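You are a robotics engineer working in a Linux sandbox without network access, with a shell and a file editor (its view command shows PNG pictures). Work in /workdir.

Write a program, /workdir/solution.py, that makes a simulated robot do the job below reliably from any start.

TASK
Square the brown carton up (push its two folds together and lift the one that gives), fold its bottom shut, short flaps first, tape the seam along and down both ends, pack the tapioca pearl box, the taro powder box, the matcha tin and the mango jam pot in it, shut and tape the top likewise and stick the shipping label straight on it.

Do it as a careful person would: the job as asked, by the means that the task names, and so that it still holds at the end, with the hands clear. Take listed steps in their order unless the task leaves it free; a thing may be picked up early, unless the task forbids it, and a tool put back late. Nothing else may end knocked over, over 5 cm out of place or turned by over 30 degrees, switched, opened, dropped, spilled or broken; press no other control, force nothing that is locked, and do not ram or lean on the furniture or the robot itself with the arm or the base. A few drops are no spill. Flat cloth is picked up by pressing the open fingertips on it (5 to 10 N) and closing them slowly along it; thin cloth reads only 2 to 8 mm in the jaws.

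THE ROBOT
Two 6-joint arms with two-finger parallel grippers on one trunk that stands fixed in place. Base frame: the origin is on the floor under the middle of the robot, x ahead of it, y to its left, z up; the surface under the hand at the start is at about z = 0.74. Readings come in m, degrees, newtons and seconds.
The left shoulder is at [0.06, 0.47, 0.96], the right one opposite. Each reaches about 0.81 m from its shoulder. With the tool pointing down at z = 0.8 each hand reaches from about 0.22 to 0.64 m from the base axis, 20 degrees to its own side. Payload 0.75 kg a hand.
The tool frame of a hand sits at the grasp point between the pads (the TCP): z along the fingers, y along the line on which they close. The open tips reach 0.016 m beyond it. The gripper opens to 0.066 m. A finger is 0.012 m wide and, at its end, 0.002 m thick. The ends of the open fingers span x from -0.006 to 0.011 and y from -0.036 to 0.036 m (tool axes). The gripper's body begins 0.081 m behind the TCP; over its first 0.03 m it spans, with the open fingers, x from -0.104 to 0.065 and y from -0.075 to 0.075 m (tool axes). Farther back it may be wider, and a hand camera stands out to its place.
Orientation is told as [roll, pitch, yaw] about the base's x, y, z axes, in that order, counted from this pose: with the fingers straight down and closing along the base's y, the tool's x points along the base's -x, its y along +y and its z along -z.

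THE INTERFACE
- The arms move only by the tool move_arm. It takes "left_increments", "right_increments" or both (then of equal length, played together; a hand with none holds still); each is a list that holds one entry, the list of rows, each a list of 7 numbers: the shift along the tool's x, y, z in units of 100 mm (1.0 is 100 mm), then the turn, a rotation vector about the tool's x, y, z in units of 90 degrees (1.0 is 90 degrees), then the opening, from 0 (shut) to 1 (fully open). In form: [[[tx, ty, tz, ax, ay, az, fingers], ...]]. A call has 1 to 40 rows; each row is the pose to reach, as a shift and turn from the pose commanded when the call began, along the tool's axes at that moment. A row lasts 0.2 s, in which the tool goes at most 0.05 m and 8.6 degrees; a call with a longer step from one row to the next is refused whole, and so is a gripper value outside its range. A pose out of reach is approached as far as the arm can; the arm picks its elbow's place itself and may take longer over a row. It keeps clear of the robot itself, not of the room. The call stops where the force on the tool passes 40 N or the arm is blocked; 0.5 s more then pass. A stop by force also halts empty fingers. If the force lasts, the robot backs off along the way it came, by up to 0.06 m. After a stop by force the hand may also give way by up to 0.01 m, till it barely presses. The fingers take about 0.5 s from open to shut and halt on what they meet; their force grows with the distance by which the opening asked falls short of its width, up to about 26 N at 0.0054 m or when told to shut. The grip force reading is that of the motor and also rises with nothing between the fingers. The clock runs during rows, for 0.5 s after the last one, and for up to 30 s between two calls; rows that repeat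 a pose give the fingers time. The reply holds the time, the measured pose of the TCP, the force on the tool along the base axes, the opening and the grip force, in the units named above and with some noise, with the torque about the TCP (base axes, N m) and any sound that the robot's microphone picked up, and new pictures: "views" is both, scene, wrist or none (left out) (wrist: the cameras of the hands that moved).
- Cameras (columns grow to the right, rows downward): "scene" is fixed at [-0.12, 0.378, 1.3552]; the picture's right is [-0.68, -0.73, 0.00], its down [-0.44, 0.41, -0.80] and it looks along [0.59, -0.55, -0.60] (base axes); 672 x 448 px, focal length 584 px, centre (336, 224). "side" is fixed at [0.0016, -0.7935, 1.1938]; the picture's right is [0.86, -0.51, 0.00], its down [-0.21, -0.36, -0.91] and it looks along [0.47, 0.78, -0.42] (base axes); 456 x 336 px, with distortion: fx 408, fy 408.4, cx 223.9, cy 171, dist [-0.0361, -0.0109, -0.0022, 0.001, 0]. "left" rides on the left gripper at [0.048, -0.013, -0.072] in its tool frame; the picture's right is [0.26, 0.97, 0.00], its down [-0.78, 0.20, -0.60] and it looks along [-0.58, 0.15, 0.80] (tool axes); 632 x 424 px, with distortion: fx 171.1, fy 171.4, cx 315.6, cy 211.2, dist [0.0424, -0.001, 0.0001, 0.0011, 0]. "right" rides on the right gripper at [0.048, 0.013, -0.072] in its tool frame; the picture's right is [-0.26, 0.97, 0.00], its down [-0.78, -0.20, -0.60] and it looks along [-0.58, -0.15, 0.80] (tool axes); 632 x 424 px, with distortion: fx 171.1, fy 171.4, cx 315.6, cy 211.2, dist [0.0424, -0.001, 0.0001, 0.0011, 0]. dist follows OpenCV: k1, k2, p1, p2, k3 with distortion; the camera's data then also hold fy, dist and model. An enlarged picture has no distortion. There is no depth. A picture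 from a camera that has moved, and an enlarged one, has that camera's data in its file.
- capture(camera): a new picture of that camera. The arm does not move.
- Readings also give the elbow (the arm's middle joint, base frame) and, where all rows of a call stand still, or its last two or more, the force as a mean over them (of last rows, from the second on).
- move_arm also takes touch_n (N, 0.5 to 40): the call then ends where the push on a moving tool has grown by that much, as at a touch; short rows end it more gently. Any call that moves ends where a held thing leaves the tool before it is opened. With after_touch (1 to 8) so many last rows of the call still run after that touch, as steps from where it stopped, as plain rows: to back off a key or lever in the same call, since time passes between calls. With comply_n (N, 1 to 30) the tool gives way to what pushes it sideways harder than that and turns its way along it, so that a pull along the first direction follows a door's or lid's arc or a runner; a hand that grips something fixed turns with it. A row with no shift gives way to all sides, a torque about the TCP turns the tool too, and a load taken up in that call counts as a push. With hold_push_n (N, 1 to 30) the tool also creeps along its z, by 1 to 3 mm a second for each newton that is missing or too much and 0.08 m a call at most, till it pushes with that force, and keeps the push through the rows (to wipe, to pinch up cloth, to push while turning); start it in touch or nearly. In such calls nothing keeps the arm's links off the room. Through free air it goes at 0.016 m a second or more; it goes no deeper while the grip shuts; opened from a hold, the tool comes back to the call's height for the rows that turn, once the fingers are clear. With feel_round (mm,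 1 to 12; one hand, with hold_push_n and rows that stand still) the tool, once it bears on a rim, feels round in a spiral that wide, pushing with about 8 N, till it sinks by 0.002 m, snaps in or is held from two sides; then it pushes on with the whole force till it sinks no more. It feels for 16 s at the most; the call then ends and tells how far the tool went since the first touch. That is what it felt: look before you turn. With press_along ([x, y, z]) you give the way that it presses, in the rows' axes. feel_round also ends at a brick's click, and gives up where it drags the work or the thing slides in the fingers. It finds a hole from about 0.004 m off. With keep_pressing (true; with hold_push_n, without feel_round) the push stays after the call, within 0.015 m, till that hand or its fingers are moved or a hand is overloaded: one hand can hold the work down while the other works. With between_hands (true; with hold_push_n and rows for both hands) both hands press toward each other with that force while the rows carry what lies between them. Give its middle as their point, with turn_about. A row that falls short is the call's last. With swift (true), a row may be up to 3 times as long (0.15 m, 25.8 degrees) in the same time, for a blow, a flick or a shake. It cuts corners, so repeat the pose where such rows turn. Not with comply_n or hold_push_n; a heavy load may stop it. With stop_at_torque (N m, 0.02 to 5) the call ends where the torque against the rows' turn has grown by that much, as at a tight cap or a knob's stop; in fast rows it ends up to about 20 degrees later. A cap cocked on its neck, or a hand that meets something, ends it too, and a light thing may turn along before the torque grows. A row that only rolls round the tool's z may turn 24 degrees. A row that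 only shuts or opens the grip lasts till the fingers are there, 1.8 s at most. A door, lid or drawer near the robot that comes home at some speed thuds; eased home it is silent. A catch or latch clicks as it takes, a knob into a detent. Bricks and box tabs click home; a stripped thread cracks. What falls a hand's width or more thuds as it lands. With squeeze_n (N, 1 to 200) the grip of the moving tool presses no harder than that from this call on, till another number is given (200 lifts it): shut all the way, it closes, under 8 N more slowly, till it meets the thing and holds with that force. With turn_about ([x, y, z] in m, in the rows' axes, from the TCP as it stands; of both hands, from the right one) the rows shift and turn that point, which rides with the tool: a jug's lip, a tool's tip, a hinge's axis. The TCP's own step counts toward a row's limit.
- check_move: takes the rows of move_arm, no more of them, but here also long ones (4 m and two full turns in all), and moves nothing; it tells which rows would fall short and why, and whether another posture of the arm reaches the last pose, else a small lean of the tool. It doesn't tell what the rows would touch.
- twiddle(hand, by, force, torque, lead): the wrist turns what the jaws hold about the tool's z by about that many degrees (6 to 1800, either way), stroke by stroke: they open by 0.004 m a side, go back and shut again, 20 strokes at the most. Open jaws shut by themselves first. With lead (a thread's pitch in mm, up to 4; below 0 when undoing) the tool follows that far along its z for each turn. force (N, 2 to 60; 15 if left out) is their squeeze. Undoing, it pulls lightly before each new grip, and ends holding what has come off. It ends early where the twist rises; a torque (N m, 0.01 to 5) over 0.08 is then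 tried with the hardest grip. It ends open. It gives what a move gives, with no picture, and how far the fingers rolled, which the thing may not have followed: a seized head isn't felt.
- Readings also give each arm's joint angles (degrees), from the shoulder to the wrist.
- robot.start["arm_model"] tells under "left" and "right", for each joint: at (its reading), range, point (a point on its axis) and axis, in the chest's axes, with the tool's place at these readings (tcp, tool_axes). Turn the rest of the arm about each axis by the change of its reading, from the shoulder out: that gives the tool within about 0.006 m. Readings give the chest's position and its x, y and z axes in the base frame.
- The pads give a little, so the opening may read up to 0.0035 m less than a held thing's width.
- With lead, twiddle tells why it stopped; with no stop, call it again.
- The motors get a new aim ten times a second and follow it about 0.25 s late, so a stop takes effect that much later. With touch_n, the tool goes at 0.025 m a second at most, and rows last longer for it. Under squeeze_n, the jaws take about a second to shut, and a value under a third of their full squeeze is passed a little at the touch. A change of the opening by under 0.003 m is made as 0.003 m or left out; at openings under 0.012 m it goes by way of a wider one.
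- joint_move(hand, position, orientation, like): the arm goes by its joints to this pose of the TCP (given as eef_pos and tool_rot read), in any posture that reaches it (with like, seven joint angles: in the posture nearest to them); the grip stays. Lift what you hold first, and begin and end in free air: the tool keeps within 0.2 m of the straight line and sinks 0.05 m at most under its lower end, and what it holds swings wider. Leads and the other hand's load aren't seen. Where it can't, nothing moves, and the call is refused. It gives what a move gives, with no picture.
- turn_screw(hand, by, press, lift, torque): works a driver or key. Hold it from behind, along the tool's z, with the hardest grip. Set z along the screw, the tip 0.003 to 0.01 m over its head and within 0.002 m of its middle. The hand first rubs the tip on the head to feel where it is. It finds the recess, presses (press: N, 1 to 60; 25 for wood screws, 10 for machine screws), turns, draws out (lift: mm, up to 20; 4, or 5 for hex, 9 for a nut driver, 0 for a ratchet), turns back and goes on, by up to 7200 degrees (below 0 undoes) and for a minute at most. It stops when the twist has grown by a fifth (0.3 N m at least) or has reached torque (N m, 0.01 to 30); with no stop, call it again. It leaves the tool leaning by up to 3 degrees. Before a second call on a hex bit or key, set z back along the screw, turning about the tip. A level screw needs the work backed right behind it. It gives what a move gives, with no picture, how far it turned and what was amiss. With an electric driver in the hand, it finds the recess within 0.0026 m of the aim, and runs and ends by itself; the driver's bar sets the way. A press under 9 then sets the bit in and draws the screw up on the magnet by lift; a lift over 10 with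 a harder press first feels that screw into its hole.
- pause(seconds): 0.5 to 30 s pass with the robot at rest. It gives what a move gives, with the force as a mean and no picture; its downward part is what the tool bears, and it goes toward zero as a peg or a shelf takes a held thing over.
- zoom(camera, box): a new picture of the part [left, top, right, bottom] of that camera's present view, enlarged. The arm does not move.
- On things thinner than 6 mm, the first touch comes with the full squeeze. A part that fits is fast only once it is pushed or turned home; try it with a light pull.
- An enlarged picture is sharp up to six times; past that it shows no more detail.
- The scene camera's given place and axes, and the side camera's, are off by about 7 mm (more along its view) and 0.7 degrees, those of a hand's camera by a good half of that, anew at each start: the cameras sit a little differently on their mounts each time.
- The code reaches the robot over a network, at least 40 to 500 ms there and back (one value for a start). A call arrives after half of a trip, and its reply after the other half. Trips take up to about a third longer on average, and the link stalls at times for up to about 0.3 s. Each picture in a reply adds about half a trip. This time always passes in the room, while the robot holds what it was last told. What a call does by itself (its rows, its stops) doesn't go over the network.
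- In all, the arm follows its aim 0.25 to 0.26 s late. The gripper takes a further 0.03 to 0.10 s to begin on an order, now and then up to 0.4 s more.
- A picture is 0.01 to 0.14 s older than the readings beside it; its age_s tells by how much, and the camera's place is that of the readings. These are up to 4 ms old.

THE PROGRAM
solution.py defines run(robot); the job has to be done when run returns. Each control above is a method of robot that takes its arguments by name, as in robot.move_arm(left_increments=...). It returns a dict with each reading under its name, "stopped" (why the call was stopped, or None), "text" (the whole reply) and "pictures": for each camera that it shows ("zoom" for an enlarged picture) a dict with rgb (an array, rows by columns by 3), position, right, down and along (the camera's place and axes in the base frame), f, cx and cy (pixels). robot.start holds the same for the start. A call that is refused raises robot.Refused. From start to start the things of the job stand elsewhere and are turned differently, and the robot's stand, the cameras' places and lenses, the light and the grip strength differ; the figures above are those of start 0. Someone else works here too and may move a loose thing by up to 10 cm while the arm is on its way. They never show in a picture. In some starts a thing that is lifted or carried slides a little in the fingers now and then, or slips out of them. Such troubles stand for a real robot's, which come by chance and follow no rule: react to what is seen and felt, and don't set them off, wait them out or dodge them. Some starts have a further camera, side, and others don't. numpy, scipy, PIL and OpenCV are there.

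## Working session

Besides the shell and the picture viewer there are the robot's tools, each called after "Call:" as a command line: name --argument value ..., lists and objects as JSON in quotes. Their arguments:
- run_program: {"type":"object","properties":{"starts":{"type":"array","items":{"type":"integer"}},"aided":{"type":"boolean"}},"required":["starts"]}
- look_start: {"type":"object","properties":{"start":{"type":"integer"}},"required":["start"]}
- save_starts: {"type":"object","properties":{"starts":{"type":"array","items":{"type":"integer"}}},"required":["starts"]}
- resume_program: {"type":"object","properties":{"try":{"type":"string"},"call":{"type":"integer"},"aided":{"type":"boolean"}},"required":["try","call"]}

Start 0 reads:
clock: 0.0
left_eef_pos: [0.2767, 0.083, 1.0494]
left_tool_rot: [0.8, 0.4, -0.1]
left_wrist_force: [0.2, 0.6, 0.3]
left_ft_torque: [0.01, -0.02, 0.03]
left_width: 0.0661
left_grasp_force: 0.1
left_joint angles: [60.8, 17.7, 0.0, 68.2, 0.0, 95.1, 60.6]
left_elbow: [0.1318, 0.341, 1.2279]
right_eef_pos: [0.3685, -0.1965, 1.0334]
right_tool_rot: [-0.5, 0.6, 0.3]
right_wrist_force: [0.2, -0.1, 0.2]
right_ft_torque: [0.03, 0.03, 0.02]
right_width: 0.0661
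right_grasp_force: 0.1
right_joint angles: [41.6, 10.9, 0.0, 81.1, 0.0, 88.9, 41.2]
right_elbow: [0.1462, -0.3939, 1.2429]
chest position: [-0.0001, 0.0001, 0.96]
chest axes: [[1.0, 0.0004, 0.0], [-0.0004, 1.0, 0.0], [0.0, 0.0, 1.0]]
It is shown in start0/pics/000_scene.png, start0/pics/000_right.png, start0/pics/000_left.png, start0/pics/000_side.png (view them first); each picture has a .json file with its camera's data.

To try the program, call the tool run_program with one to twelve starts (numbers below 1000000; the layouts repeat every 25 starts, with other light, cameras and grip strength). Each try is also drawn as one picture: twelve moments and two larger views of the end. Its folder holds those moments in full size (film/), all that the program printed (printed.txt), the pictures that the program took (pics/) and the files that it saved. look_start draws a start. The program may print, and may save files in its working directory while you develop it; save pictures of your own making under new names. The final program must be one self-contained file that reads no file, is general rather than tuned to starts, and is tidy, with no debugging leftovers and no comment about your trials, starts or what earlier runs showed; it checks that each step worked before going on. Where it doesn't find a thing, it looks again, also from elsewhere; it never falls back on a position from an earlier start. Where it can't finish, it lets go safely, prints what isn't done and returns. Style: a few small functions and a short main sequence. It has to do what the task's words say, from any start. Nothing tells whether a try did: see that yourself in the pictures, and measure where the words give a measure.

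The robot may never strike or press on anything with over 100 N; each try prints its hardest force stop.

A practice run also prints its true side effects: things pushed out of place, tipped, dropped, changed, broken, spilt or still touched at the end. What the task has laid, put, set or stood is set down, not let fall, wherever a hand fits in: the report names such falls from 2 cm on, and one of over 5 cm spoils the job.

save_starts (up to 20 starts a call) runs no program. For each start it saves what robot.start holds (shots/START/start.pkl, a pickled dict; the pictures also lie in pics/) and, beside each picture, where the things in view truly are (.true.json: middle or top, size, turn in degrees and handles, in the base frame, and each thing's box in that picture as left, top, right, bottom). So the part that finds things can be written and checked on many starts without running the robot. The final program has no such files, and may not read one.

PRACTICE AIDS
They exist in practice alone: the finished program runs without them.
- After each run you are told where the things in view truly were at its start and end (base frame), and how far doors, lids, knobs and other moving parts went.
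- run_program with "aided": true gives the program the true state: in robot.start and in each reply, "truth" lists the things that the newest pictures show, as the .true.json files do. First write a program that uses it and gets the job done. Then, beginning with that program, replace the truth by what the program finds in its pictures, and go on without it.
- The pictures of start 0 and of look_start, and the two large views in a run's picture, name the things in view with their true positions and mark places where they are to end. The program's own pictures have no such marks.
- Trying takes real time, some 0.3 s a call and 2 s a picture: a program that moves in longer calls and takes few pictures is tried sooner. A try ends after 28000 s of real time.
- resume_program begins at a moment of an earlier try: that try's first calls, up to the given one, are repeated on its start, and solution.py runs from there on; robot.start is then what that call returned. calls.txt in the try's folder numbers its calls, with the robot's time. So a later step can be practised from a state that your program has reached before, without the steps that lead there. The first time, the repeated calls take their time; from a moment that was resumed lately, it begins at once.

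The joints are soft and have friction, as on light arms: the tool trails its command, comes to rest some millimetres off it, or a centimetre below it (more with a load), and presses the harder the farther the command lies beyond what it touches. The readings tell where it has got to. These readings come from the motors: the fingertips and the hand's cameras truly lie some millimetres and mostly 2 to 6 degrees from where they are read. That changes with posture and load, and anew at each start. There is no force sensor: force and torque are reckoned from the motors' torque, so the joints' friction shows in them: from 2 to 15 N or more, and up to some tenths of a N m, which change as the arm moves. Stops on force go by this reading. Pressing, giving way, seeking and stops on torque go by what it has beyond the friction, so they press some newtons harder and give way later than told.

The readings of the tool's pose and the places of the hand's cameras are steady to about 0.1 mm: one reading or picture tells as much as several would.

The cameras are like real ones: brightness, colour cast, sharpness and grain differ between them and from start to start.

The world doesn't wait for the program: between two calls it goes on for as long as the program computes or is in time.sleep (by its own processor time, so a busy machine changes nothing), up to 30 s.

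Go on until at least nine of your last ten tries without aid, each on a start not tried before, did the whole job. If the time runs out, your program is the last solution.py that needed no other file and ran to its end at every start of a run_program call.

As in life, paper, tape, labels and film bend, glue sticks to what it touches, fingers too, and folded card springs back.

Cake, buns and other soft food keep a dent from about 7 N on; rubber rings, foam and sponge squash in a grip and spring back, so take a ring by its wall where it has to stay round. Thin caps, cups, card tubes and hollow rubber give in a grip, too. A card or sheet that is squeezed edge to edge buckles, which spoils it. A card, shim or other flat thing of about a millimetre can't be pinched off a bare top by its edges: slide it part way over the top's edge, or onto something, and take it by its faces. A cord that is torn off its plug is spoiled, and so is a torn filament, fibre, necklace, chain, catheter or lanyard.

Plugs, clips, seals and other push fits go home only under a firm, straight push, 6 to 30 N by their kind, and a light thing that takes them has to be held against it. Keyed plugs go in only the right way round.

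```bash
cd /workdir; ls -laR . | head -50; nproc; free -g; python3 -V
```

```text
.:
total 16
drwxr-xr-x  4 agent agent 4096 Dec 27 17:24 .
drwxr-xr-x 22 root  root  4096 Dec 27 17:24 ..
drwxr-xr-x  2 agent agent 4096 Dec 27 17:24 pics
drwxr-xr-x  3 agent agent 4096 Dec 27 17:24 start0

./pics:
total 8
drwxr-xr-x 2 agent agent 4096 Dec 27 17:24 .
drwxr-xr-x 4 agent agent 4096 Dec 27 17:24 ..

./start0:
total 12
drwxr-xr-x 3 agent agent 4096 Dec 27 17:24 .
drwxr-xr-x 4 agent agent 4096 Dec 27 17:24 ..
drwxr-xr-x 2 agent agent 4096 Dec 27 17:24 pics

./start0/pics:
total 1516
drwxr-xr-x 2 agent agent   4096 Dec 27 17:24 .
drwxr-xr-x 3 agent agent   4096 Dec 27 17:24 ..
-rw-r--r-- 1 agent agent    274 Jan  1  1970 000_left.json
-rw-r--r-- 1 agent agent 411431 Jan  1  1970 000_left.png
-rw-r--r-- 1 agent agent    277 Jan  1  1970 000_right.json
-rw-r--r-- 1 agent agent 420419 Jan  1  1970 000_right.png
-rw-r--r-- 1 agent agent    196 Jan  1  1970 000_scene.json
-rw-r--r-- 1 agent agent 424855 Jan  1  1970 000_scene.png
-rw-r--r-- 1 agent agent    278 Jan  1  1970 000_side.json
-rw-r--r-- 1 agent agent 265023 Jan  1  1970 000_side.png
2
               total        used        free      shared  buff/cache   available
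Mem:               3           0           3           0           0           3
Swap:              0           0           0
Python 3.13.15
```

View /workdir/start0/pics/000_scene.png

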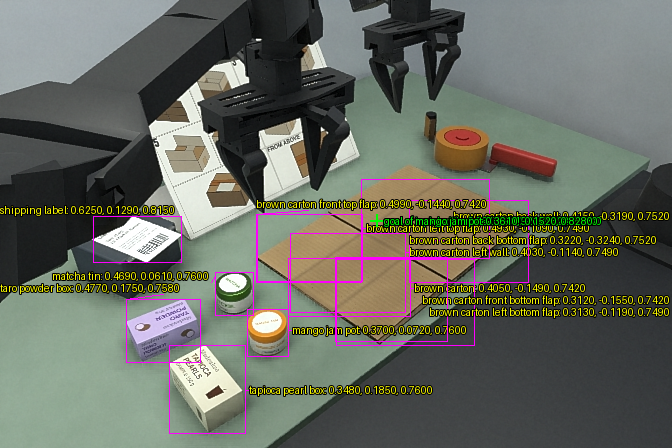

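View /workdir/start0/pics/000_right.png

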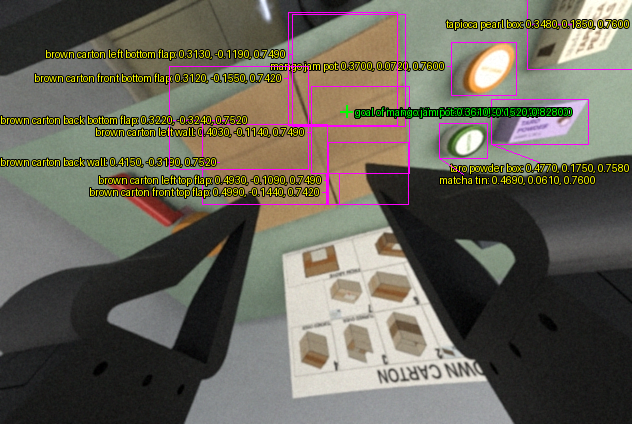

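View /workdir/start0/pics/000_left.png

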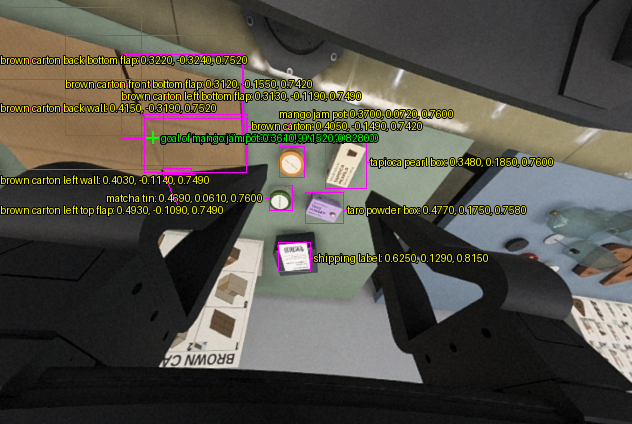

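View /workdir/start0/pics/000_side.png

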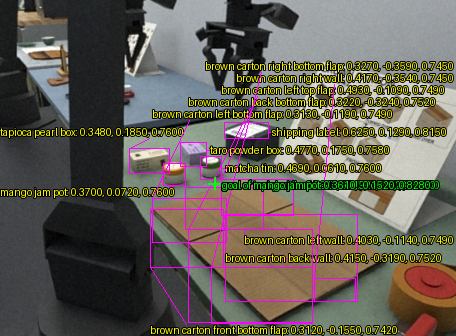

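Call:
save_starts --starts '[0,1,2,3,4,5,6,7,8,9,10,11,12,13,14,15,16,17,18,19]'

```text
shots/0: start.pkl, pics/000_scene.true.json, pics/000_right.true.json, pics/000_left.true.json, pics/000_side.true.json
shots/1: start.pkl, pics/000_scene.true.json, pics/000_right.true.json, pics/000_left.true.json, pics/000_side.true.json
shots/2: start.pkl, pics/000_scene.true.json, pics/000_right.true.json, pics/000_left.true.json, pics/000_side.true.json
shots/3: start.pkl, pics/000_scene.true.json, pics/000_right.true.json, pics/000_left.true.json, pics/000_side.true.json
shots/4: start.pkl, pics/000_scene.true.json, pics/000_right.true.json, pics/000_left.true.json, pics/000_side.true.json
shots/5: start.pkl, pics/000_scene.true.json, pics/000_right.true.json, pics/000_left.true.json, pics/000_side.true.json
shots/6: start.pkl, pics/000_scene.true.json, pics/000_right.true.json, pics/000_left.true.json, pics/000_side.true.json
shots/7: start.pkl, pics/000_scene.true.json, pics/000_right.true.json, pics/000_left.true.json, pics/000_side.true.json
shots/8: start.pkl, pics/000_scene.true.json, pics/000_right.true.json, pics/000_left.true.json, pics/000_side.true.json
shots/9: start.pkl, pics/000_scene.true.json, pics/000_right.true.json, pics/000_left.true.json, pics/000_side.true.json
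shots/10: start.pkl, pics/000_scene.true.json, pics/000_right.true.json, pics/000_left.true.json, pics/000_side.true.json
shots/11: start.pkl, pics/000_scene.true.json, pics/000_right.true.json, pics/000_left.true.json, pics/000_side.true.json
shots/12: start.pkl, pics/000_scene.true.json, pics/000_right.true.json, pics/000_left.true.json, pics/000_side.true.json
shots/13: start.pkl, pics/000_scene.true.json, pics/000_right.true.json, pics/000_left.true.json, pics/000_side.true.json
shots/14: start.pkl, pics/000_scene.true.json, pics/000_right.true.json, pics/000_left.true.json, pics/000_side.true.json
shots/15: start.pkl, pics/000_scene.true.json, pics/000_right.true.json, pics/000_left.true.json, pics/000_side.true.json
shots/16: start.pkl, pics/000_scene.true.json, pics/000_right.true.json, pics/000_left.true.json, pics/000_side.true.json
shots/17: start.pkl, pics/000_scene.true.json, pics/000_right.true.json, pics/000_left.true.json, pics/000_side.true.json
shots/18: start.pkl, pics/000_scene.true.json, pics/000_right.true.json, pics/000_left.true.json, pics/000_side.true.json
shots/19: start.pkl, pics/000_scene.true.json, pics/000_right.true.json, pics/000_left.true.json, pics/000_side.true.json
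```

```bash
cd /workdir; cat start0/pics/*.json; pip list 2>/dev/null
```

```text
{"position": [0.2291, 0.0695, 1.1215], "right": [-0.2535, 0.9672, 0.0163], "down": [0.7812, 0.1947, 0.5931], "along": [0.5705, 0.1631, -0.805], "f": 171.1, "cx": 315.6, "cy": 211.2, "fy": 171.4, "dist": [0.0424, -0.001, 0.0001, 0.0011, 0], "model": "radial", "age_s": 0.111}{"position": [0.3213, -0.1839, 1.107], "right": [0.2503, 0.9682, -0.0116], "down": [0.7833, -0.1954, 0.5902], "along": [0.5691, -0.1567, -0.8072], "f": 171.1, "cx": 315.6, "cy": 211.2, "fy": 171.4, "dist": [0.0424, -0.001, 0.0001, 0.0011, 0], "model": "radial", "age_s": 0.098}{"position": [-0.12, 0.378, 1.3552], "right": [-0.6802, -0.733, 0.0], "down": [-0.4385, 0.4069, -0.8014], "along": [0.5874, -0.5451, -0.5982], "f": 584.1, "cx": 336.0, "cy": 224.0, "age_s": 0.106}{"position": [0.0016, -0.7935, 1.1938], "right": [0.8592, -0.5117, 0.0], "down": [-0.2124, -0.3567, -0.9098], "along": [0.4655, 0.7816, -0.4151], "f": 408.0, "cx": 223.9, "cy": 171.0, "fy": 408.4, "dist": [-0.0361, -0.0109, -0.0022, 0.001, 0], "model": "radial", "age_s": 0.112}
```

```bash
cd /workdir; ls shots/0/pics; for f in shots/0/pics/*scene.true.json; do python3 -c "
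import json,sys
d=json.load(open('$f'))
print(type(d))
for t in (d if isinstance(d,list) else d.items()): print(t)
"; done; python3 -c "
import pickle
d=pickle.load(open('shots/0/start.pkl','rb'))
for k,v in d.items():
    if k=='pictures':
        for c,p in v.items(): print(c,{a:(b if a!='rgb' else b.shape) for a,b in p.items()})
    else: print(k,':',v)
"; python3 -c "
import numpy, scipy, cv2, PIL; print(numpy.__version__, scipy.__version__, cv2.__version__, PIL.__version__)
import importlib
for m in ['matplotlib','mujoco','sklearn','torch','numba']:
    try: importlib.import_module(m); print(m,'ok')
    except Exception as e: print(m,'no')
"
```

```text
000_left.json
000_left.png
000_left.true.json
000_right.json
000_right.png
000_right.true.json
000_scene.json
000_scene.png
000_scene.true.json
000_side.json
000_side.png
000_side.true.json
<class 'dict'>
('time_s', 0.0)
('things', [{'name': 'brown carton', 'centre': [0.405, -0.149, 0.742], 'size': [0.24, 0.101, 0.004], 'yaw': -87.0, 'tilt': 0, 'foot_top_z': [0.74, 0.743], 'box': [288, 258, 410, 316]}, {'name': 'tapioca pearl box', 'centre': [0.348, 0.185, 0.76], 'size': [0.095, 0.052, 0.04], 'yaw': 176.0, 'tilt': 0, 'foot_top_z': [0.74, 0.78], 'box': [169, 345, 245, 433]}, {'name': 'brown carton inside', 'top': [0.361, -0.152, 0.828], 'size': [0.228, 0.158], 'yaw': -87.0}, {'name': 'taro powder box', 'centre': [0.477, 0.175, 0.758], 'size': [0.085, 0.05, 0.036], 'yaw': 81.0, 'tilt': 0, 'foot_top_z': [0.74, 0.776], 'box': [126, 299, 200, 362]}, {'name': 'matcha tin', 'centre': [0.469, 0.061, 0.76], 'size': [0.054, 0.054, 0.041], 'yaw': -174.0, 'tilt': 0, 'foot_top_z': [0.74, 0.781], 'box': [215, 272, 253, 315]}, {'name': 'mango jam pot', 'centre': [0.37, 0.072, 0.76], 'size': [0.054, 0.054, 0.041], 'yaw': -117.0, 'tilt':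 0, 'foot_top_z': [0.74, 0.781], 'box': [247, 309, 288, 356]}, {'name': 'shipping label', 'centre': [0.625, 0.129, 0.815], 'size': [0.076, 0.114, 0.0], 'yaw': -71.0, 'tilt': 0, 'foot_top_z': [0.814, 0.816], 'box': [93, 216, 181, 262]}, {'name': 'brown carton left wall', 'centre': [0.403, -0.114, 0.749], 'moves': 'turns', 'axis': [-1.0, -0.06, 0.0], 'pivot': [0.408, -0.199, 0.75], 'now': 2.0, 'shut_open': [90.0, 0.0], 'box': [290, 233, 405, 312]}, {'name': 'brown carton front bottom flap', 'centre': [0.312, -0.155, 0.742], 'handles': [[0.275, -0.118, 0.742]], 'moves': 'turns', 'axis': [-0.06, 1.0, 0.0], 'pivot': [0.355, -0.152, 0.742], 'now': 0.0, 'shut_open': [90.0, 0.0], 'box': [336, 259, 474, 345]}, {'name': 'brown carton left bottom flap', 'centre': [0.313, -0.119, 0.749], 'handles': [[0.28, -0.149, 0.75]], 'moves': 'turns', 'axis': [0.06, -1.0, 0.03], 'pivot': [0.356, -0.117, 0.749], 'now': 0.0, 'shut_open': [90.0, 0.0], 'box': [335, 257, 447, 341]}, {'name': 'brown carton back wall', 'centre': [0.415, -0.319, 0.752], 'moves': 'turns', 'axis': [-1.0, -0.06, 0.0], 'pivot': [0.422, -0.439, 0.75], 'now': 178.0, 'shut_open': [90.0, 0.0], 'box': [361, 179, 489, 258]}, {'name': 'brown carton back bottom flap', 'centre': [0.322, -0.324, 0.752], 'handles': [[0.289, -0.365, 0.752]], 'moves': 'turns', 'axis': [0.06, -1.0, 0.0], 'pivot': [0.365, -0.322, 0.752], 'now': 0.0, 'shut_open': [90.0, 0.0], 'box': [409, 200, 528, 282]}, {'name': 'brown carton left top flap', 'centre': [0.493, -0.109, 0.749], 'handles': [[0.528, -0.107, 0.749]], 'moves': 'turns', 'axis': [-0.06, 1.0, -0.03], 'pivot': [0.45, -0.111, 0.749], 'now': 0.0, 'shut_open': [90.0, 0.0], 'box': [257, 214, 362, 281]}, {'name': 'brown carton front top flap', 'centre': [0.499, -0.144, 0.742], 'handles': [[0.534, -0.142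, 0.742]], 'moves': 'turns', 'axis': [0.06, -1.0, 0.0], 'pivot': [0.456, -0.146, 0.742], 'now': 0.0, 'shut_open': [90.0, 0.0], 'box': [256, 214, 361, 282]}, {'name': 'brown carton right wall', 'centre': [0.417, -0.354, 0.745], 'moves': 'turns', 'axis': [-1.0, -0.06, 0.0], 'pivot': [0.412, -0.269, 0.743], 'now': 2.0, 'shut_open': [90.0, 0.0]}, {'name': 'brown carton right bottom flap', 'centre': [0.327, -0.359, 0.745], 'handles': [[0.291, -0.334, 0.744]], 'moves': 'turns', 'axis': [-0.06, 1.0, -0.03], 'pivot': [0.371, -0.357, 0.745], 'now': -0.0, 'shut_open': [90.0, 0.0]}])
stopped : None
text : clock: 0.0
left_eef_pos: [0.2767, 0.083, 1.0494]
left_tool_rot: [0.8, 0.4, -0.1]
left_wrist_force: [0.2, 0.6, 0.3]
left_ft_torque: [0.01, -0.02, 0.03]
left_width: 0.0661
left_grasp_force: 0.1
left_joint angles: [60.8, 17.7, 0.0, 68.2, 0.0, 95.1, 60.6]
left_elbow: [0.1318, 0.341, 1.2279]
right_eef_pos: [0.3685, -0.1965, 1.0334]
right_tool_rot: [-0.5, 0.6, 0.3]
right_wrist_force: [0.2, -0.1, 0.2]
right_ft_torque: [0.03, 0.03, 0.02]
right_width: 0.0661
right_grasp_force: 0.1
right_joint angles: [41.6, 10.9, 0.0, 81.1, 0.0, 88.9, 41.2]
right_elbow: [0.1462, -0.3939, 1.2429]
chest position: [-0.0001, 0.0001, 0.96]
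chest axes: [[1.0, 0.0004, 0.0], [-0.0004, 1.0, 0.0], [0.0, 0.0, 1.0]]
clock : 0.0
left_eef_pos : [0.2767, 0.083, 1.0494]
left_tool_rot : [0.8, 0.4, -0.1]
left_wrist_force : [0.2, 0.6, 0.3]
left_ft_torque : [0.01, -0.02, 0.03]
left_width : 0.0661
left_grasp_force : 0.1
left_joint angles : [60.8, 17.7, 0.0, 68.2, 0.0, 95.1, 60.6]
left_elbow : [0.1318, 0.341, 1.2279]
right_eef_pos : [0.3685, -0.1965, 1.0334]
right_tool_rot : [-0.5, 0.6, 0.3]
right_wrist_force : [0.2, -0.1, 0.2]
right_ft_torque : [0.03, 0.03, 0.02]
right_width : 0.0661
right_grasp_force : 0.1
right_joint angles : [41.6, 10.9, 0.0, 81.1, 0.0, 88.9, 41.2]
right_elbow : [0.1462, -0.3939, 1.2429]
chest position : [-0.0001, 0.0001, 0.96]
chest axes : [[1.0, 0.0004, 0.0], [-0.0004, 1.0, 0.0], [0.0, 0.0, 1.0]]
scene {'position': array([-0.12  ,  0.378 ,  1.3552]), 'right': array([-0.6802, -0.733 ,  0.    ]), 'down': array([-0.4385,  0.4069, -0.8014]), 'along': array([ 0.5874, -0.5451, -0.5982]), 'f': 584.1, 'cx': 336.0, 'cy': 224.0, 'age_s': 0.106, 'rgb': (448, 672, 3)}
right {'position': array([ 0.3213, -0.1839,  1.107 ]), 'right': array([ 0.2503,  0.9682, -0.0116]), 'down': array([ 0.7833, -0.1954,  0.5902]), 'along': array([ 0.5691, -0.1567, -0.8072]), 'f': 171.1, 'cx': 315.6, 'cy': 211.2, 'fy': 171.4, 'dist': array([ 0.0424, -0.001 ,  0.0001,  0.0011,  0.    ]), 'model': 'radial', 'age_s': 0.098, 'rgb': (424, 632, 3)}
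left {'position': array([0.2291, 0.0695, 1.1215]), 'right': array([-0.2535,  0.9672,  0.0163]), 'down': array([0.7812, 0.1947, 0.5931]), 'along': array([ 0.5705,  0.1631, -0.805 ]), 'f': 171.1, 'cx': 315.6, 'cy': 211.2, 'fy': 171.4, 'dist': array([ 0.0424, -0.001 ,  0.0001,  0.0011,  0.    ]), 'model': 'radial', 'age_s': 0.111, 'rgb': (424, 632, 3)}
side {'position': array([ 0.0016, -0.7935,  1.1938]), 'right': array([ 0.8592, -0.5117,  0.    ]), 'down': array([-0.2124, -0.3567, -0.9098]), 'along': array([ 0.4655,  0.7816, -0.4151]), 'f': 408.0, 'cx': 223.9, 'cy': 171.0, 'fy': 408.4, 'dist': array([-0.0361, -0.0109, -0.0022,  0.001 ,  0.    ]), 'model': 'radial', 'age_s': 0.112, 'rgb': (336, 456, 3)}
arm_model : {'left': {'at': [60.77, 17.66, 0.01, 68.23, 0.01, 95.08, 60.56], 'range': [[-175.0, 175.0], [-104.0, 70.0], [0.0, 0.0], [2.0, 178.0], [-175.0, 175.0], [-105.0, 126.0], [-175.0, 175.0]], 'point': [[0.06, 0.47, -0.048], [0.06, 0.47, 0.0], [0.06, 0.47, 0.0], [0.1321, 0.3411, 0.2678], [0.2295, 0.167, 0.2822], [0.2782, 0.0799, 0.2893], [0.2774, 0.0815, 0.1846]], 'axis': [[0.0, 0.0, -1.0], [0.8727, 0.4883, 0.0], [0.0, 0.0, 0.0], [0.8727, 0.4883, 0.0], [-0.487, 0.8704, -0.0718], [0.8727, 0.4883, -0.0002], [0.0084, -0.0146, 0.9999]], 'slides': [False, False, False, False, False, False, False], 'tcp': [0.2766, 0.0829, 0.0896], 'tool_axes': [[-1.0, 0.003, 0.0077], [0.0031, 0.9999, 0.0146], [-0.0076, 0.0146, -0.9999]]}, 'right': {'at': [41.57, 10.89, 0.0, 81.07, 0.02, 88.85, 41.22], 'range': [[-175.0, 175.0], [-104.0, 70.0], [0.0, 0.0], [2.0, 178.0], [-175.0, 175.0], [-105.0, 126.0], [-175.0, 175.0]], 'point': [[0.06, -0.47, -0.0481], [0.06, -0.47, 0.0], [0.06, -0.47, 0.0], [0.1462, -0.3936, 0.2833], [0.2957, -0.261, 0.2765], [0.3705, -0.1947, 0.2731], [0.3693, -0.1956, 0.1684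]], 'axis': [[0.0, 0.0, 1.0], [-0.6635, 0.7482, 0.0], [0.0, 0.0, 0.0], [-0.6635, 0.7482, 0.0], [0.7478, 0.6631, -0.0342], [-0.6635, 0.7482, 0.0004], [-0.0109, -0.0091, -0.9999]], 'slides': [False, False, False, False, False, False, False], 'tcp': [0.3684, -0.1965, 0.0734], 'tool_axes': [[-0.9999, -0.0052, 0.0101], [-0.0053, 0.9999, -0.0091], [-0.0101, -0.0091, -0.9999]]}}
2.3.5 1.16.1 4.12.0 12.3.0
matplotlib no
mujoco ok
sklearn no
torch no
numba no
```

Call:
save_starts --starts '[20,21,22,23,24,25,26,27,28,29,30,31,32,33,34,35,36,37,38,39]'

```text
shots/20: start.pkl, pics/000_scene.true.json, pics/000_right.true.json, pics/000_left.true.json, pics/000_side.true.json
shots/21: start.pkl, pics/000_scene.true.json, pics/000_right.true.json, pics/000_left.true.json, pics/000_side.true.json
shots/22: start.pkl, pics/000_scene.true.json, pics/000_right.true.json, pics/000_left.true.json, pics/000_side.true.json
shots/23: start.pkl, pics/000_scene.true.json, pics/000_right.true.json, pics/000_left.true.json, pics/000_side.true.json
shots/24: start.pkl, pics/000_scene.true.json, pics/000_right.true.json, pics/000_left.true.json, pics/000_side.true.json
shots/25: start.pkl, pics/000_scene.true.json, pics/000_right.true.json, pics/000_left.true.json, pics/000_side.true.json
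shots/26: start.pkl, pics/000_scene.true.json, pics/000_right.true.json, pics/000_left.true.json, pics/000_side.true.json
shots/27: start.pkl, pics/000_scene.true.json, pics/000_right.true.json, pics/000_left.true.json, pics/000_side.true.json
shots/28: start.pkl, pics/000_scene.true.json, pics/000_right.true.json, pics/000_left.true.json, pics/000_side.true.json
shots/29: start.pkl, pics/000_scene.true.json, pics/000_right.true.json, pics/000_left.true.json, pics/000_side.true.json
shots/30: start.pkl, pics/000_scene.true.json, pics/000_right.true.json, pics/000_left.true.json, pics/000_side.true.json
shots/31: start.pkl, pics/000_scene.true.json, pics/000_right.true.json, pics/000_left.true.json, pics/000_side.true.json
shots/32: start.pkl, pics/000_scene.true.json, pics/000_right.true.json, pics/000_left.true.json, pics/000_side.true.json
shots/33: start.pkl, pics/000_scene.true.json, pics/000_right.true.json, pics/000_left.true.json, pics/000_side.true.json
shots/34: start.pkl, pics/000_scene.true.json, pics/000_right.true.json, pics/000_left.true.json, pics/000_side.true.json
shots/35: start.pkl, pics/000_scene.true.json, pics/000_right.true.json, pics/000_left.true.json, pics/000_side.true.json
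shots/36: start.pkl, pics/000_scene.true.json, pics/000_right.true.json, pics/000_left.true.json, pics/000_side.true.json
shots/37: start.pkl, pics/000_scene.true.json, pics/000_right.true.json, pics/000_left.true.json, pics/000_side.true.json
shots/38: start.pkl, pics/000_scene.true.json, pics/000_right.true.json, pics/000_left.true.json, pics/000_side.true.json
shots/39: start.pkl, pics/000_scene.true.json, pics/000_right.true.json, pics/000_left.true.json, pics/000_side.true.json
```

```bash
cd /workdir; mkdir -p tools tmp; cat > tools/mont.py <<'EOF'
import sys, numpy as np
from PIL import Image, ImageDraw
def mont(files, out, cols=3, scale=1.0, labels=None):
    ims=[Image.open(f).convert('RGB') if isinstance(f,str) else Image.fromarray(f) for f in files]
    w=int(max(i.width for i in ims)*scale); h=int(max(i.height for i in ims)*scale)
    rows=(len(ims)+cols-1)//cols
    M=Image.new('RGB',(w*cols,h*rows))
    for k,i in enumerate(ims):
        i=i.resize((int(i.width*scale),int(i.height*scale)),Image.LANCZOS)
        d=ImageDraw.Draw(i)
        lab=labels[k] if labels else (files[k][-40:] if isinstance(files[k],str) else str(k))
        d.rectangle([0,0,6*len(lab)+4,12],fill=(0,0,0)); d.text((2,0),lab,fill=(255,255,0))
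        M.paste(i,((k%cols)*w,(k//cols)*h))
    M.save(out)
if __name__=='__main__':
    mont(sys.argv[4:],sys.argv[1],int(sys.argv[2]),float(sys.argv[3]))
EOF
python3 tools/mont.py tmp/m1.png 3 0.9 $(for i in 0 1 2 3 4 5 6 7 8 9 10 11; do echo shots/$i/pics/000_scene.png; done)
python3 tools/mont.py tmp/m2.png 3 0.9 $(for i in 12 13 14 15 16 17 18 19 20 21 22 23; do echo shots/$i/pics/000_scene.png; done)
ls shots/*/pics/000_side.png | wc -l
```

```text
40
```

View /workdir/tmp/m1.png

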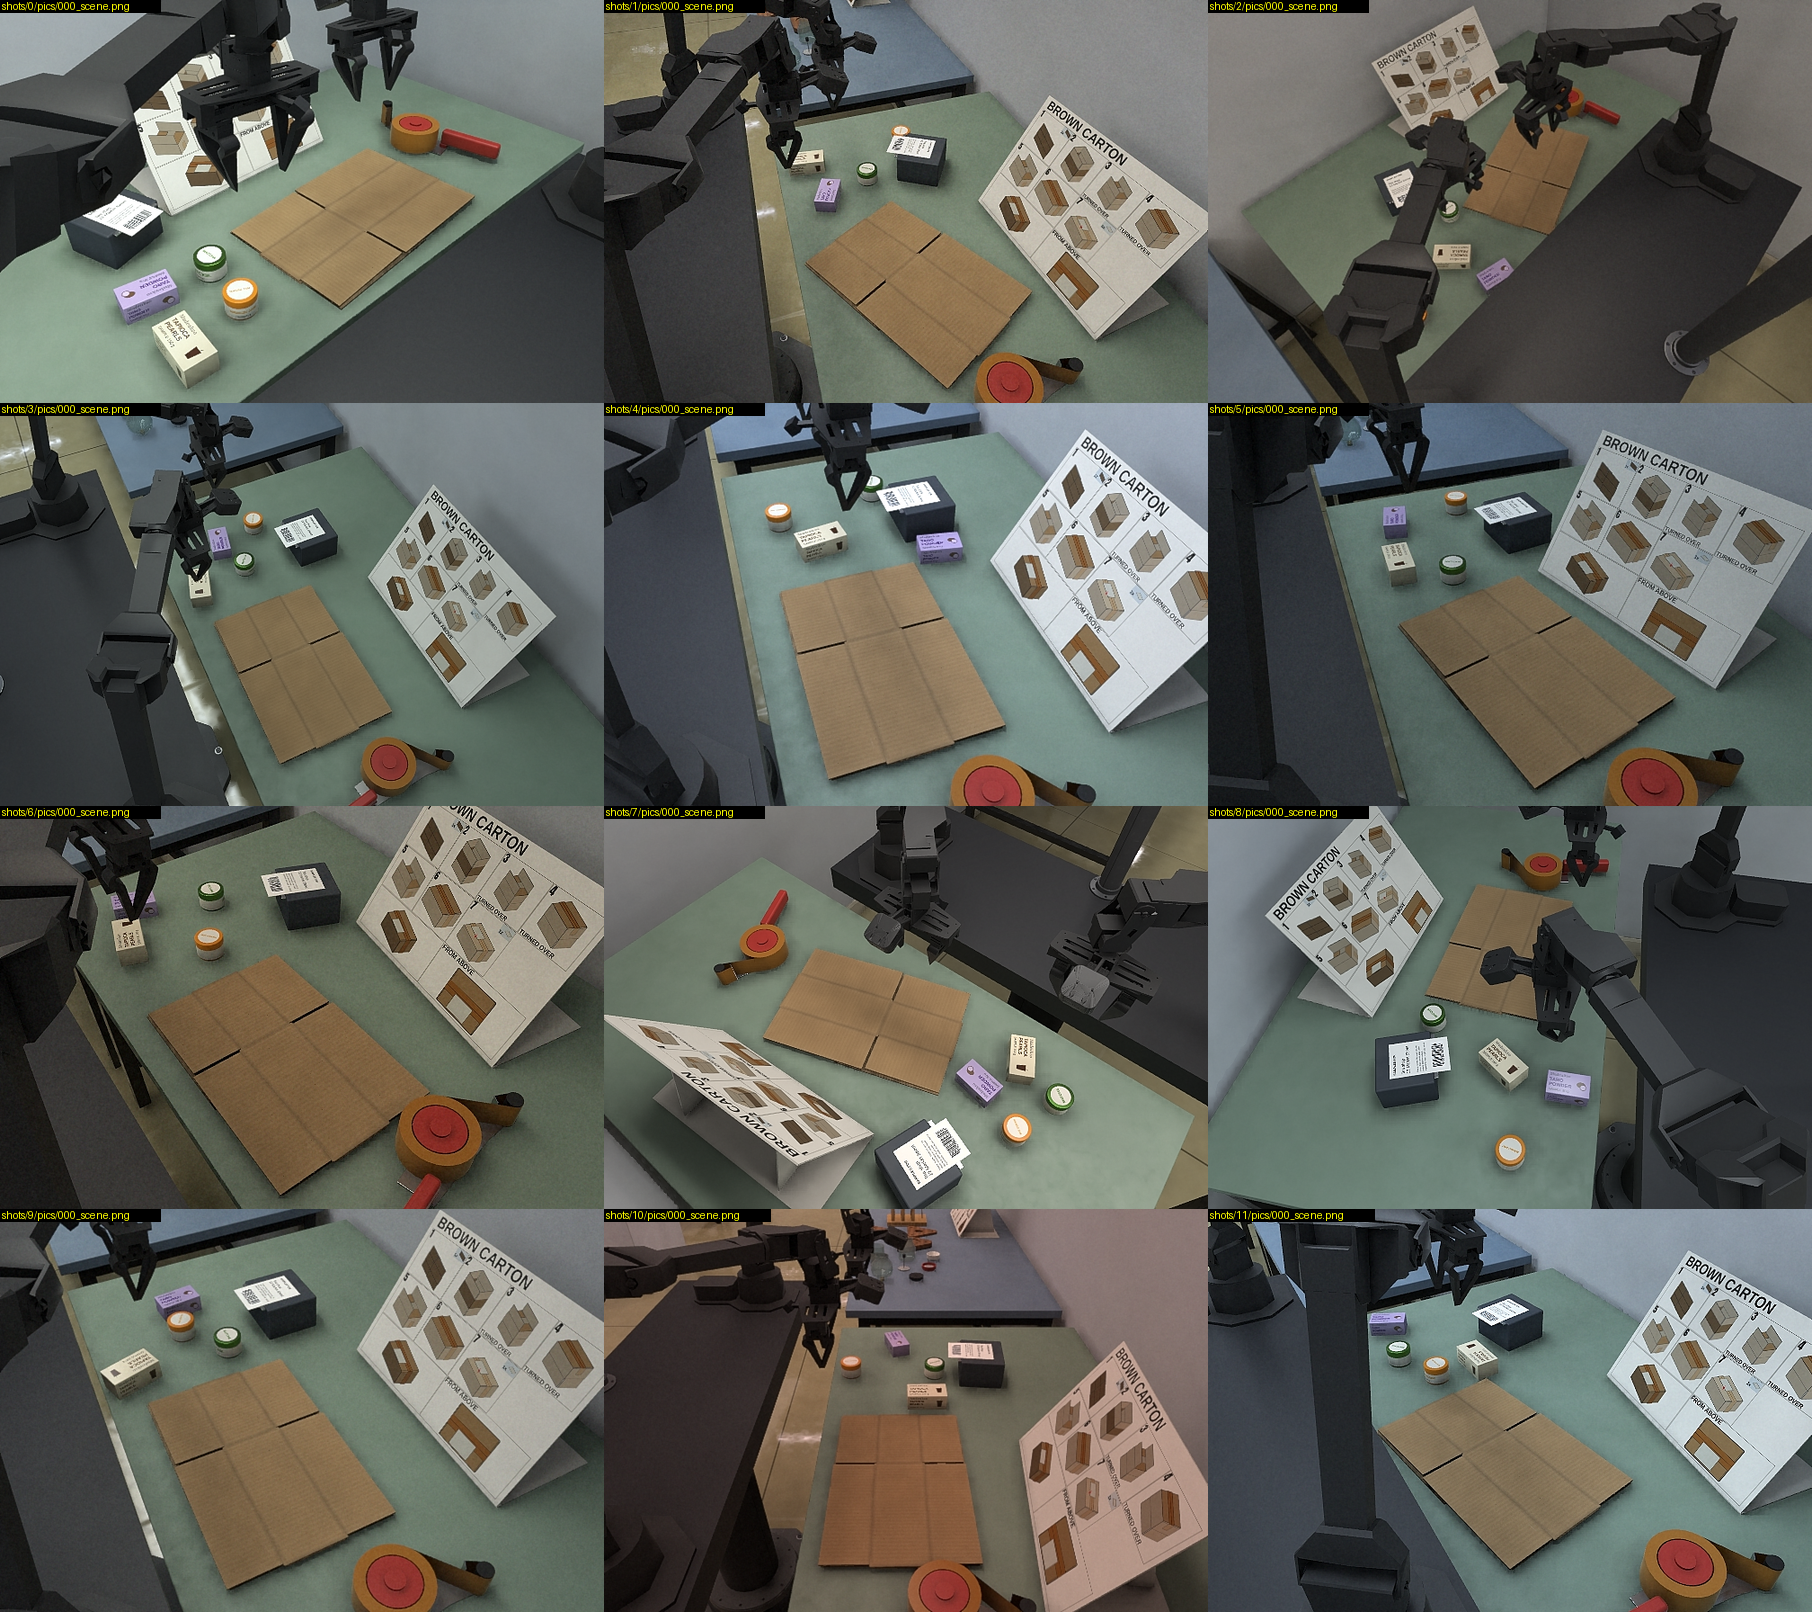

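```bash
cd /workdir; cat > tools/tab.py <<'EOF'
import json,glob,pickle,numpy as np
names=set()
for s in range(40):
    T={}
    for f in glob.glob(f'shots/{s}/pics/*.true.json'):
        for t in json.load(open(f))['things']: T[t['name']]=t
    names|=set(T)
    d=pickle.load(open(f'shots/{s}/start.pkl','rb'))
    def g(n):
        t=T.get(n)
        return '-' if t is None else f"{t['centre'][0]:.3f},{t['centre'][1]:.3f},{t['centre'][2]:.3f},{t['yaw']:.0f}"
    print(s,'|',' | '.join(g(n) for n in ['brown carton','tapioca pearl box','taro powder box','matcha tin','mango jam pot','shipping label']), T['brown carton']['size'], [k for k in d['pictures']] if s<3 else len(d['pictures']), d['chest position'])
print(names)
EOF
python3 tools/tab.py
cat > solution.py <<'EOF'
import numpy as np
from PIL import Image
def run(robot):
    r=robot.zoom(camera='scene',box=[370,20,672,380])
    print(r['text'])
    r=robot.zoom(camera='scene',box=[400,30,560,180])
    r=robot.zoom(camera='scene',box=[520,80,672,230])
    r=robot.zoom(camera='scene',box=[380,120,540,270])
    r=robot.zoom(camera='scene',box=[480,180,640,330])
    r=robot.zoom(camera='scene',box=[430,350,620,448])
    r=robot.zoom(camera='scene',box=[280,70,400,180])
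    print(dir(robot))
    for t in robot.start.get('truth',[]): print(t)
EOF
```

```text
0 | 0.405,-0.149,0.742,-87 | 0.348,0.185,0.760,176 | 0.477,0.175,0.758,81 | 0.469,0.061,0.760,-174 | 0.370,0.072,0.760,-117 | 0.625,0.129,0.815,-71 [0.24, 0.101, 0.004] ['scene', 'right', 'left', 'side'] [-0.0001, 0.0001, 0.96]
1 | 0.435,-0.125,0.742,-62 | 0.321,0.245,0.760,-9 | 0.352,0.101,0.758,67 | 0.465,0.144,0.760,144 | 0.601,0.278,0.760,63 | 0.590,0.153,0.815,-123 [0.24, 0.101, 0.004] ['scene', 'right', 'left', 'side'] [0.0001, -0.0001, 0.9601]
2 | 0.365,-0.142,0.742,-70 | 0.346,0.150,0.760,42 | 0.224,0.114,0.758,-103 | 0.457,0.060,0.760,-95 | 0.294,0.315,0.760,16 | 0.582,0.110,0.815,-108 [0.24, 0.101, 0.004] ['scene', 'right', 'left', 'side'] [0.0001, 0.0001, 0.9599]
3 | 0.440,-0.105,0.742,-90 | 0.311,0.120,0.760,-105 | 0.411,0.244,0.758,79 | 0.443,0.141,0.760,53 | 0.523,0.271,0.760,62 | 0.605,0.140,0.815,-90 [0.24, 0.101, 0.004] 4 [0.0002, -0.0001, 0.9601]
4 | 0.390,-0.155,0.742,-90 | 0.361,0.068,0.760,8 | 0.583,-0.025,0.758,-10 | 0.513,0.220,0.760,-114 | 0.294,0.175,0.760,174 | 0.555,0.090,0.815,-90 [0.24, 0.101, 0.004] 4 [-0.0, 0.0, 0.9598]
5 | 0.414,-0.086,0.742,-77 | 0.298,0.167,0.760,-92 | 0.330,0.341,0.758,78 | 0.393,0.105,0.760,157 | 0.487,0.375,0.760,149 | 0.547,0.207,0.815,-83 [0.24, 0.101, 0.004] 4 [0.0001, -0.0, 0.96]
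6 | 0.424,-0.096,0.742,-90 | 0.343,0.208,0.760,73 | 0.399,0.312,0.758,-16 | 0.543,0.244,0.760,76 | 0.462,0.106,0.760,127 | 0.666,0.119,0.815,-112 [0.24, 0.101, 0.004] 4 [-0.0, -0.0, 0.96]
7 | 0.391,-0.183,0.742,-71 | 0.312,0.067,0.760,28 | 0.413,0.025,0.758,-99 | 0.345,0.171,0.760,-125 | 0.454,0.136,0.760,55 | 0.603,0.041,0.815,-109 [0.24, 0.101, 0.004] 4 [0.0002, -0.0, 0.96]
8 | 0.518,-0.234,0.742,-94 | 0.445,0.026,0.760,144 | 0.309,0.053,0.758,-179 | 0.618,-0.057,0.760,-35 | 0.396,0.203,0.760,-12 | 0.601,0.072,0.815,-69 [0.24, 0.101, 0.004] 4 [0.0002, 0.0001, 0.9601]
9 | 0.390,-0.105,0.742,-90 | 0.250,0.088,0.760,-162 | 0.399,0.269,0.758,6 | 0.445,0.090,0.760,-90 | 0.379,0.181,0.760,-120 | 0.555,0.140,0.815,-90 [0.24, 0.101, 0.004] 4 [0.0001, -0.0001, 0.9598]
10 | 0.466,-0.115,0.742,-90 | 0.535,0.059,0.760,0 | 0.463,0.322,0.758,-72 | 0.562,0.185,0.760,-155 | 0.341,0.191,0.760,-175 | 0.653,0.184,0.815,-95 [0.24, 0.101, 0.004] 4 [0.0, 0.0, 0.96]
11 | 0.351,-0.109,0.742,-81 | 0.471,0.086,0.760,93 | 0.355,0.346,0.758,-26 | 0.327,0.196,0.760,133 | 0.374,0.091,0.760,-83 | 0.577,0.166,0.815,-80 [0.24, 0.101, 0.004] 4 [0.0, 0.0001, 0.9601]
12 | 0.440,-0.205,0.742,-90 | 0.325,0.010,0.760,-86 | 0.476,0.010,0.758,-106 | 0.441,0.136,0.760,-56 | 0.317,0.123,0.760,134 | 0.605,0.040,0.815,-90 [0.24, 0.101, 0.004] 4 [0.0001, 0.0001, 0.9601]
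13 | 0.467,-0.066,0.742,-79 | 0.327,0.265,0.760,156 | 0.317,0.115,0.758,-103 | 0.434,0.184,0.760,-80 | 0.532,0.280,0.760,70 | 0.540,0.155,0.815,-103 [0.24, 0.101, 0.004] 4 [0.0001, 0.0001, 0.96]
14 | 0.340,-0.072,0.742,-79 | 0.343,0.202,0.760,-176 | 0.416,0.121,0.758,164 | 0.392,0.293,0.760,3 | 0.489,0.290,0.760,-67 | 0.548,0.142,0.815,-93 [0.24, 0.101, 0.004] 4 [0.0001, -0.0001, 0.9598]
15 | 0.430,-0.181,0.742,-73 | 0.554,0.233,0.760,4 | 0.365,0.037,0.758,128 | 0.632,-0.084,0.760,42 | 0.324,0.145,0.760,70 | 0.576,0.063,0.815,-80 [0.24, 0.101, 0.004] 4 [-0.0001, -0.0, 0.96]
16 | 0.440,-0.105,0.742,-90 | 0.352,0.228,0.760,178 | 0.408,0.086,0.758,-107 | 0.305,0.124,0.760,27 | 0.485,0.246,0.760,-111 | 0.605,0.140,0.815,-90 [0.24, 0.101, 0.004] 4 [0.0001, -0.0, 0.96]
17 | 0.505,-0.151,0.742,-87 | 0.399,0.216,0.760,129 | 0.538,0.078,0.758,83 | 0.621,0.297,0.760,153 | 0.359,0.091,0.760,-119 | 0.651,0.131,0.815,-66 [0.24, 0.101, 0.004] 4 [0.0001, -0.0, 0.96]
18 | 0.483,-0.193,0.742,-65 | 0.314,0.137,0.760,133 | 0.342,0.005,0.758,-86 | 0.445,0.007,0.760,104 | 0.442,0.173,0.760,-87 | 0.602,0.049,0.815,-74 [0.24, 0.101, 0.004] 4 [0.0, -0.0001, 0.9599]
19 | 0.440,-0.105,0.742,-90 | 0.340,0.072,0.760,-75 | 0.453,0.104,0.758,110 | 0.360,0.214,0.760,-53 | 0.457,0.226,0.760,-172 | 0.605,0.140,0.815,-90 [0.24, 0.101, 0.004] 4 [-0.0, -0.0002, 0.96]
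20 | 0.423,-0.142,0.742,-60 | 0.300,0.129,0.760,-70 | 0.418,0.182,0.758,100 | 0.534,0.153,0.760,130 | 0.514,0.299,0.760,-112 | 0.656,0.104,0.815,-80 [0.24, 0.101, 0.004] 4 [-0.0001, 0.0, 0.96]
21 | 0.440,-0.055,0.742,-90 | 0.486,0.232,0.760,38 | 0.477,0.341,0.758,94 | 0.516,0.120,0.760,89 | 0.383,0.266,0.760,-119 | 0.605,0.190,0.815,-90 [0.24, 0.101, 0.004] 4 [-0.0002, -0.0002, 0.9599]
22 | 0.396,-0.146,0.742,-96 | 0.356,0.036,0.760,12 | 0.436,0.190,0.758,-64 | 0.462,0.051,0.760,48 | 0.586,0.244,0.760,141 | 0.596,0.035,0.815,-107 [0.24, 0.101, 0.004] 4 [0.0, -0.0001, 0.96]
23 | 0.417,-0.135,0.742,-77 | 0.376,0.078,0.760,-114 | 0.374,0.218,0.758,95 | 0.482,0.099,0.760,-141 | 0.487,0.215,0.760,-33 | 0.619,0.131,0.815,-66 [0.24, 0.101, 0.004] 4 [0.0001, 0.0002, 0.9599]
24 | 0.440,-0.205,0.742,-90 | 0.331,-0.011,0.760,-105 | 0.446,0.188,0.758,58 | 0.437,0.039,0.760,-176 | 0.632,-0.094,0.760,-115 | 0.605,0.040,0.815,-90 [0.24, 0.101, 0.004] 4 [-0.0001, 0.0, 0.96]
25 | 0.405,-0.149,0.742,-87 | 0.348,0.185,0.760,176 | 0.477,0.175,0.758,81 | 0.469,0.060,0.760,-174 | 0.370,0.072,0.760,-117 | 0.625,0.129,0.815,-71 [0.24, 0.101, 0.004] 4 [0.0001, -0.0001, 0.9599]
26 | 0.435,-0.125,0.742,-62 | 0.321,0.245,0.760,-9 | 0.352,0.101,0.758,67 | 0.465,0.144,0.760,144 | 0.601,0.278,0.760,63 | 0.590,0.152,0.815,-123 [0.24, 0.101, 0.004] 4 [-0.0002, -0.0, 0.9599]
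27 | 0.365,-0.142,0.742,-70 | 0.346,0.150,0.760,42 | 0.224,0.114,0.758,-103 | 0.457,0.060,0.760,-95 | 0.294,0.315,0.760,16 | 0.582,0.110,0.815,-108 [0.24, 0.101, 0.004] 4 [-0.0001, 0.0001, 0.96]
28 | 0.440,-0.105,0.742,-90 | 0.311,0.120,0.760,-105 | 0.411,0.244,0.758,79 | 0.443,0.141,0.760,53 | 0.523,0.271,0.760,62 | 0.605,0.140,0.815,-90 [0.24, 0.101, 0.004] 4 [-0.0002, 0.0001, 0.9599]
29 | 0.390,-0.155,0.742,-90 | 0.361,0.068,0.760,8 | 0.583,-0.025,0.758,-10 | 0.513,0.220,0.760,-114 | 0.294,0.175,0.760,174 | 0.555,0.090,0.815,-90 [0.24, 0.101, 0.004] 4 [-0.0, -0.0, 0.96]
30 | 0.414,-0.086,0.742,-77 | 0.298,0.167,0.760,-92 | 0.330,0.341,0.758,78 | 0.393,0.105,0.760,157 | 0.487,0.375,0.760,149 | 0.547,0.207,0.815,-83 [0.24, 0.101, 0.004] 4 [-0.0002, 0.0, 0.96]
31 | 0.424,-0.096,0.742,-90 | 0.343,0.208,0.760,73 | 0.399,0.312,0.758,-16 | 0.543,0.244,0.760,76 | 0.462,0.106,0.760,127 | 0.666,0.119,0.815,-112 [0.24, 0.101, 0.004] 4 [-0.0001, 0.0001, 0.9601]
32 | 0.391,-0.183,0.742,-71 | 0.312,0.067,0.760,28 | 0.413,0.025,0.758,-99 | 0.345,0.171,0.760,-125 | 0.454,0.136,0.760,55 | 0.603,0.041,0.815,-109 [0.24, 0.101, 0.004] 4 [-0.0001, 0.0001, 0.9598]
33 | 0.518,-0.235,0.742,-94 | 0.445,0.026,0.760,143 | 0.309,0.053,0.758,-179 | 0.618,-0.057,0.760,-35 | 0.396,0.203,0.760,-12 | 0.601,0.072,0.815,-69 [0.24, 0.101, 0.004] 4 [0.0001, -0.0, 0.9598]
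34 | 0.390,-0.105,0.742,-90 | 0.250,0.088,0.760,-162 | 0.399,0.269,0.758,6 | 0.445,0.090,0.760,-90 | 0.379,0.181,0.760,-120 | 0.555,0.140,0.815,-90 [0.24, 0.101, 0.004] 4 [0.0, 0.0, 0.96]
35 | 0.466,-0.115,0.742,-90 | 0.535,0.059,0.760,0 | 0.463,0.322,0.758,-72 | 0.562,0.185,0.760,-155 | 0.341,0.191,0.760,-175 | 0.653,0.184,0.815,-95 [0.24, 0.101, 0.004] 4 [0.0, 0.0, 0.9601]
36 | 0.351,-0.109,0.742,-81 | 0.471,0.087,0.760,93 | 0.355,0.346,0.758,-26 | 0.327,0.196,0.760,133 | 0.374,0.091,0.760,-83 | 0.577,0.166,0.815,-80 [0.24, 0.101, 0.004] 4 [-0.0, -0.0001, 0.96]
37 | 0.440,-0.205,0.742,-90 | 0.325,0.010,0.760,-86 | 0.476,0.010,0.758,-106 | 0.441,0.136,0.760,-56 | 0.317,0.123,0.760,134 | 0.605,0.040,0.815,-90 [0.24, 0.101, 0.004] 4 [0.0, -0.0, 0.9601]
38 | 0.467,-0.066,0.742,-79 | 0.327,0.265,0.760,156 | 0.317,0.115,0.758,-103 | 0.434,0.184,0.760,-80 | 0.532,0.280,0.760,70 | 0.540,0.155,0.815,-103 [0.24, 0.101, 0.004] 4 [-0.0001, 0.0003, 0.9599]
39 | 0.340,-0.072,0.742,-79 | 0.343,0.202,0.760,-176 | 0.416,0.121,0.758,164 | 0.392,0.292,0.760,3 | 0.489,0.290,0.760,-67 | 0.548,0.142,0.815,-93 [0.24, 0.101, 0.004] 4 [0.0002, -0.0001, 0.9601]
{'brown carton right wall', 'matcha tin', 'shipping label', 'coffee cylinder', 'tapioca pearl box', 'brown carton left top flap', 'brown carton back bottom flap', 'brown carton inside', 'globe lid', 'steel filter', 'brown carton', 'mango jam pot', 'brown carton front bottom flap', 'brown carton front top flap', 'label feeder', 'taro powder box', 'brown carton back wall', 'brown carton left wall', 'brown carton right top flap', 'brown carton left bottom flap', 'water globe', 'brown carton back top flap', 'brown carton right bottom flap', 'red spreader'}
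```

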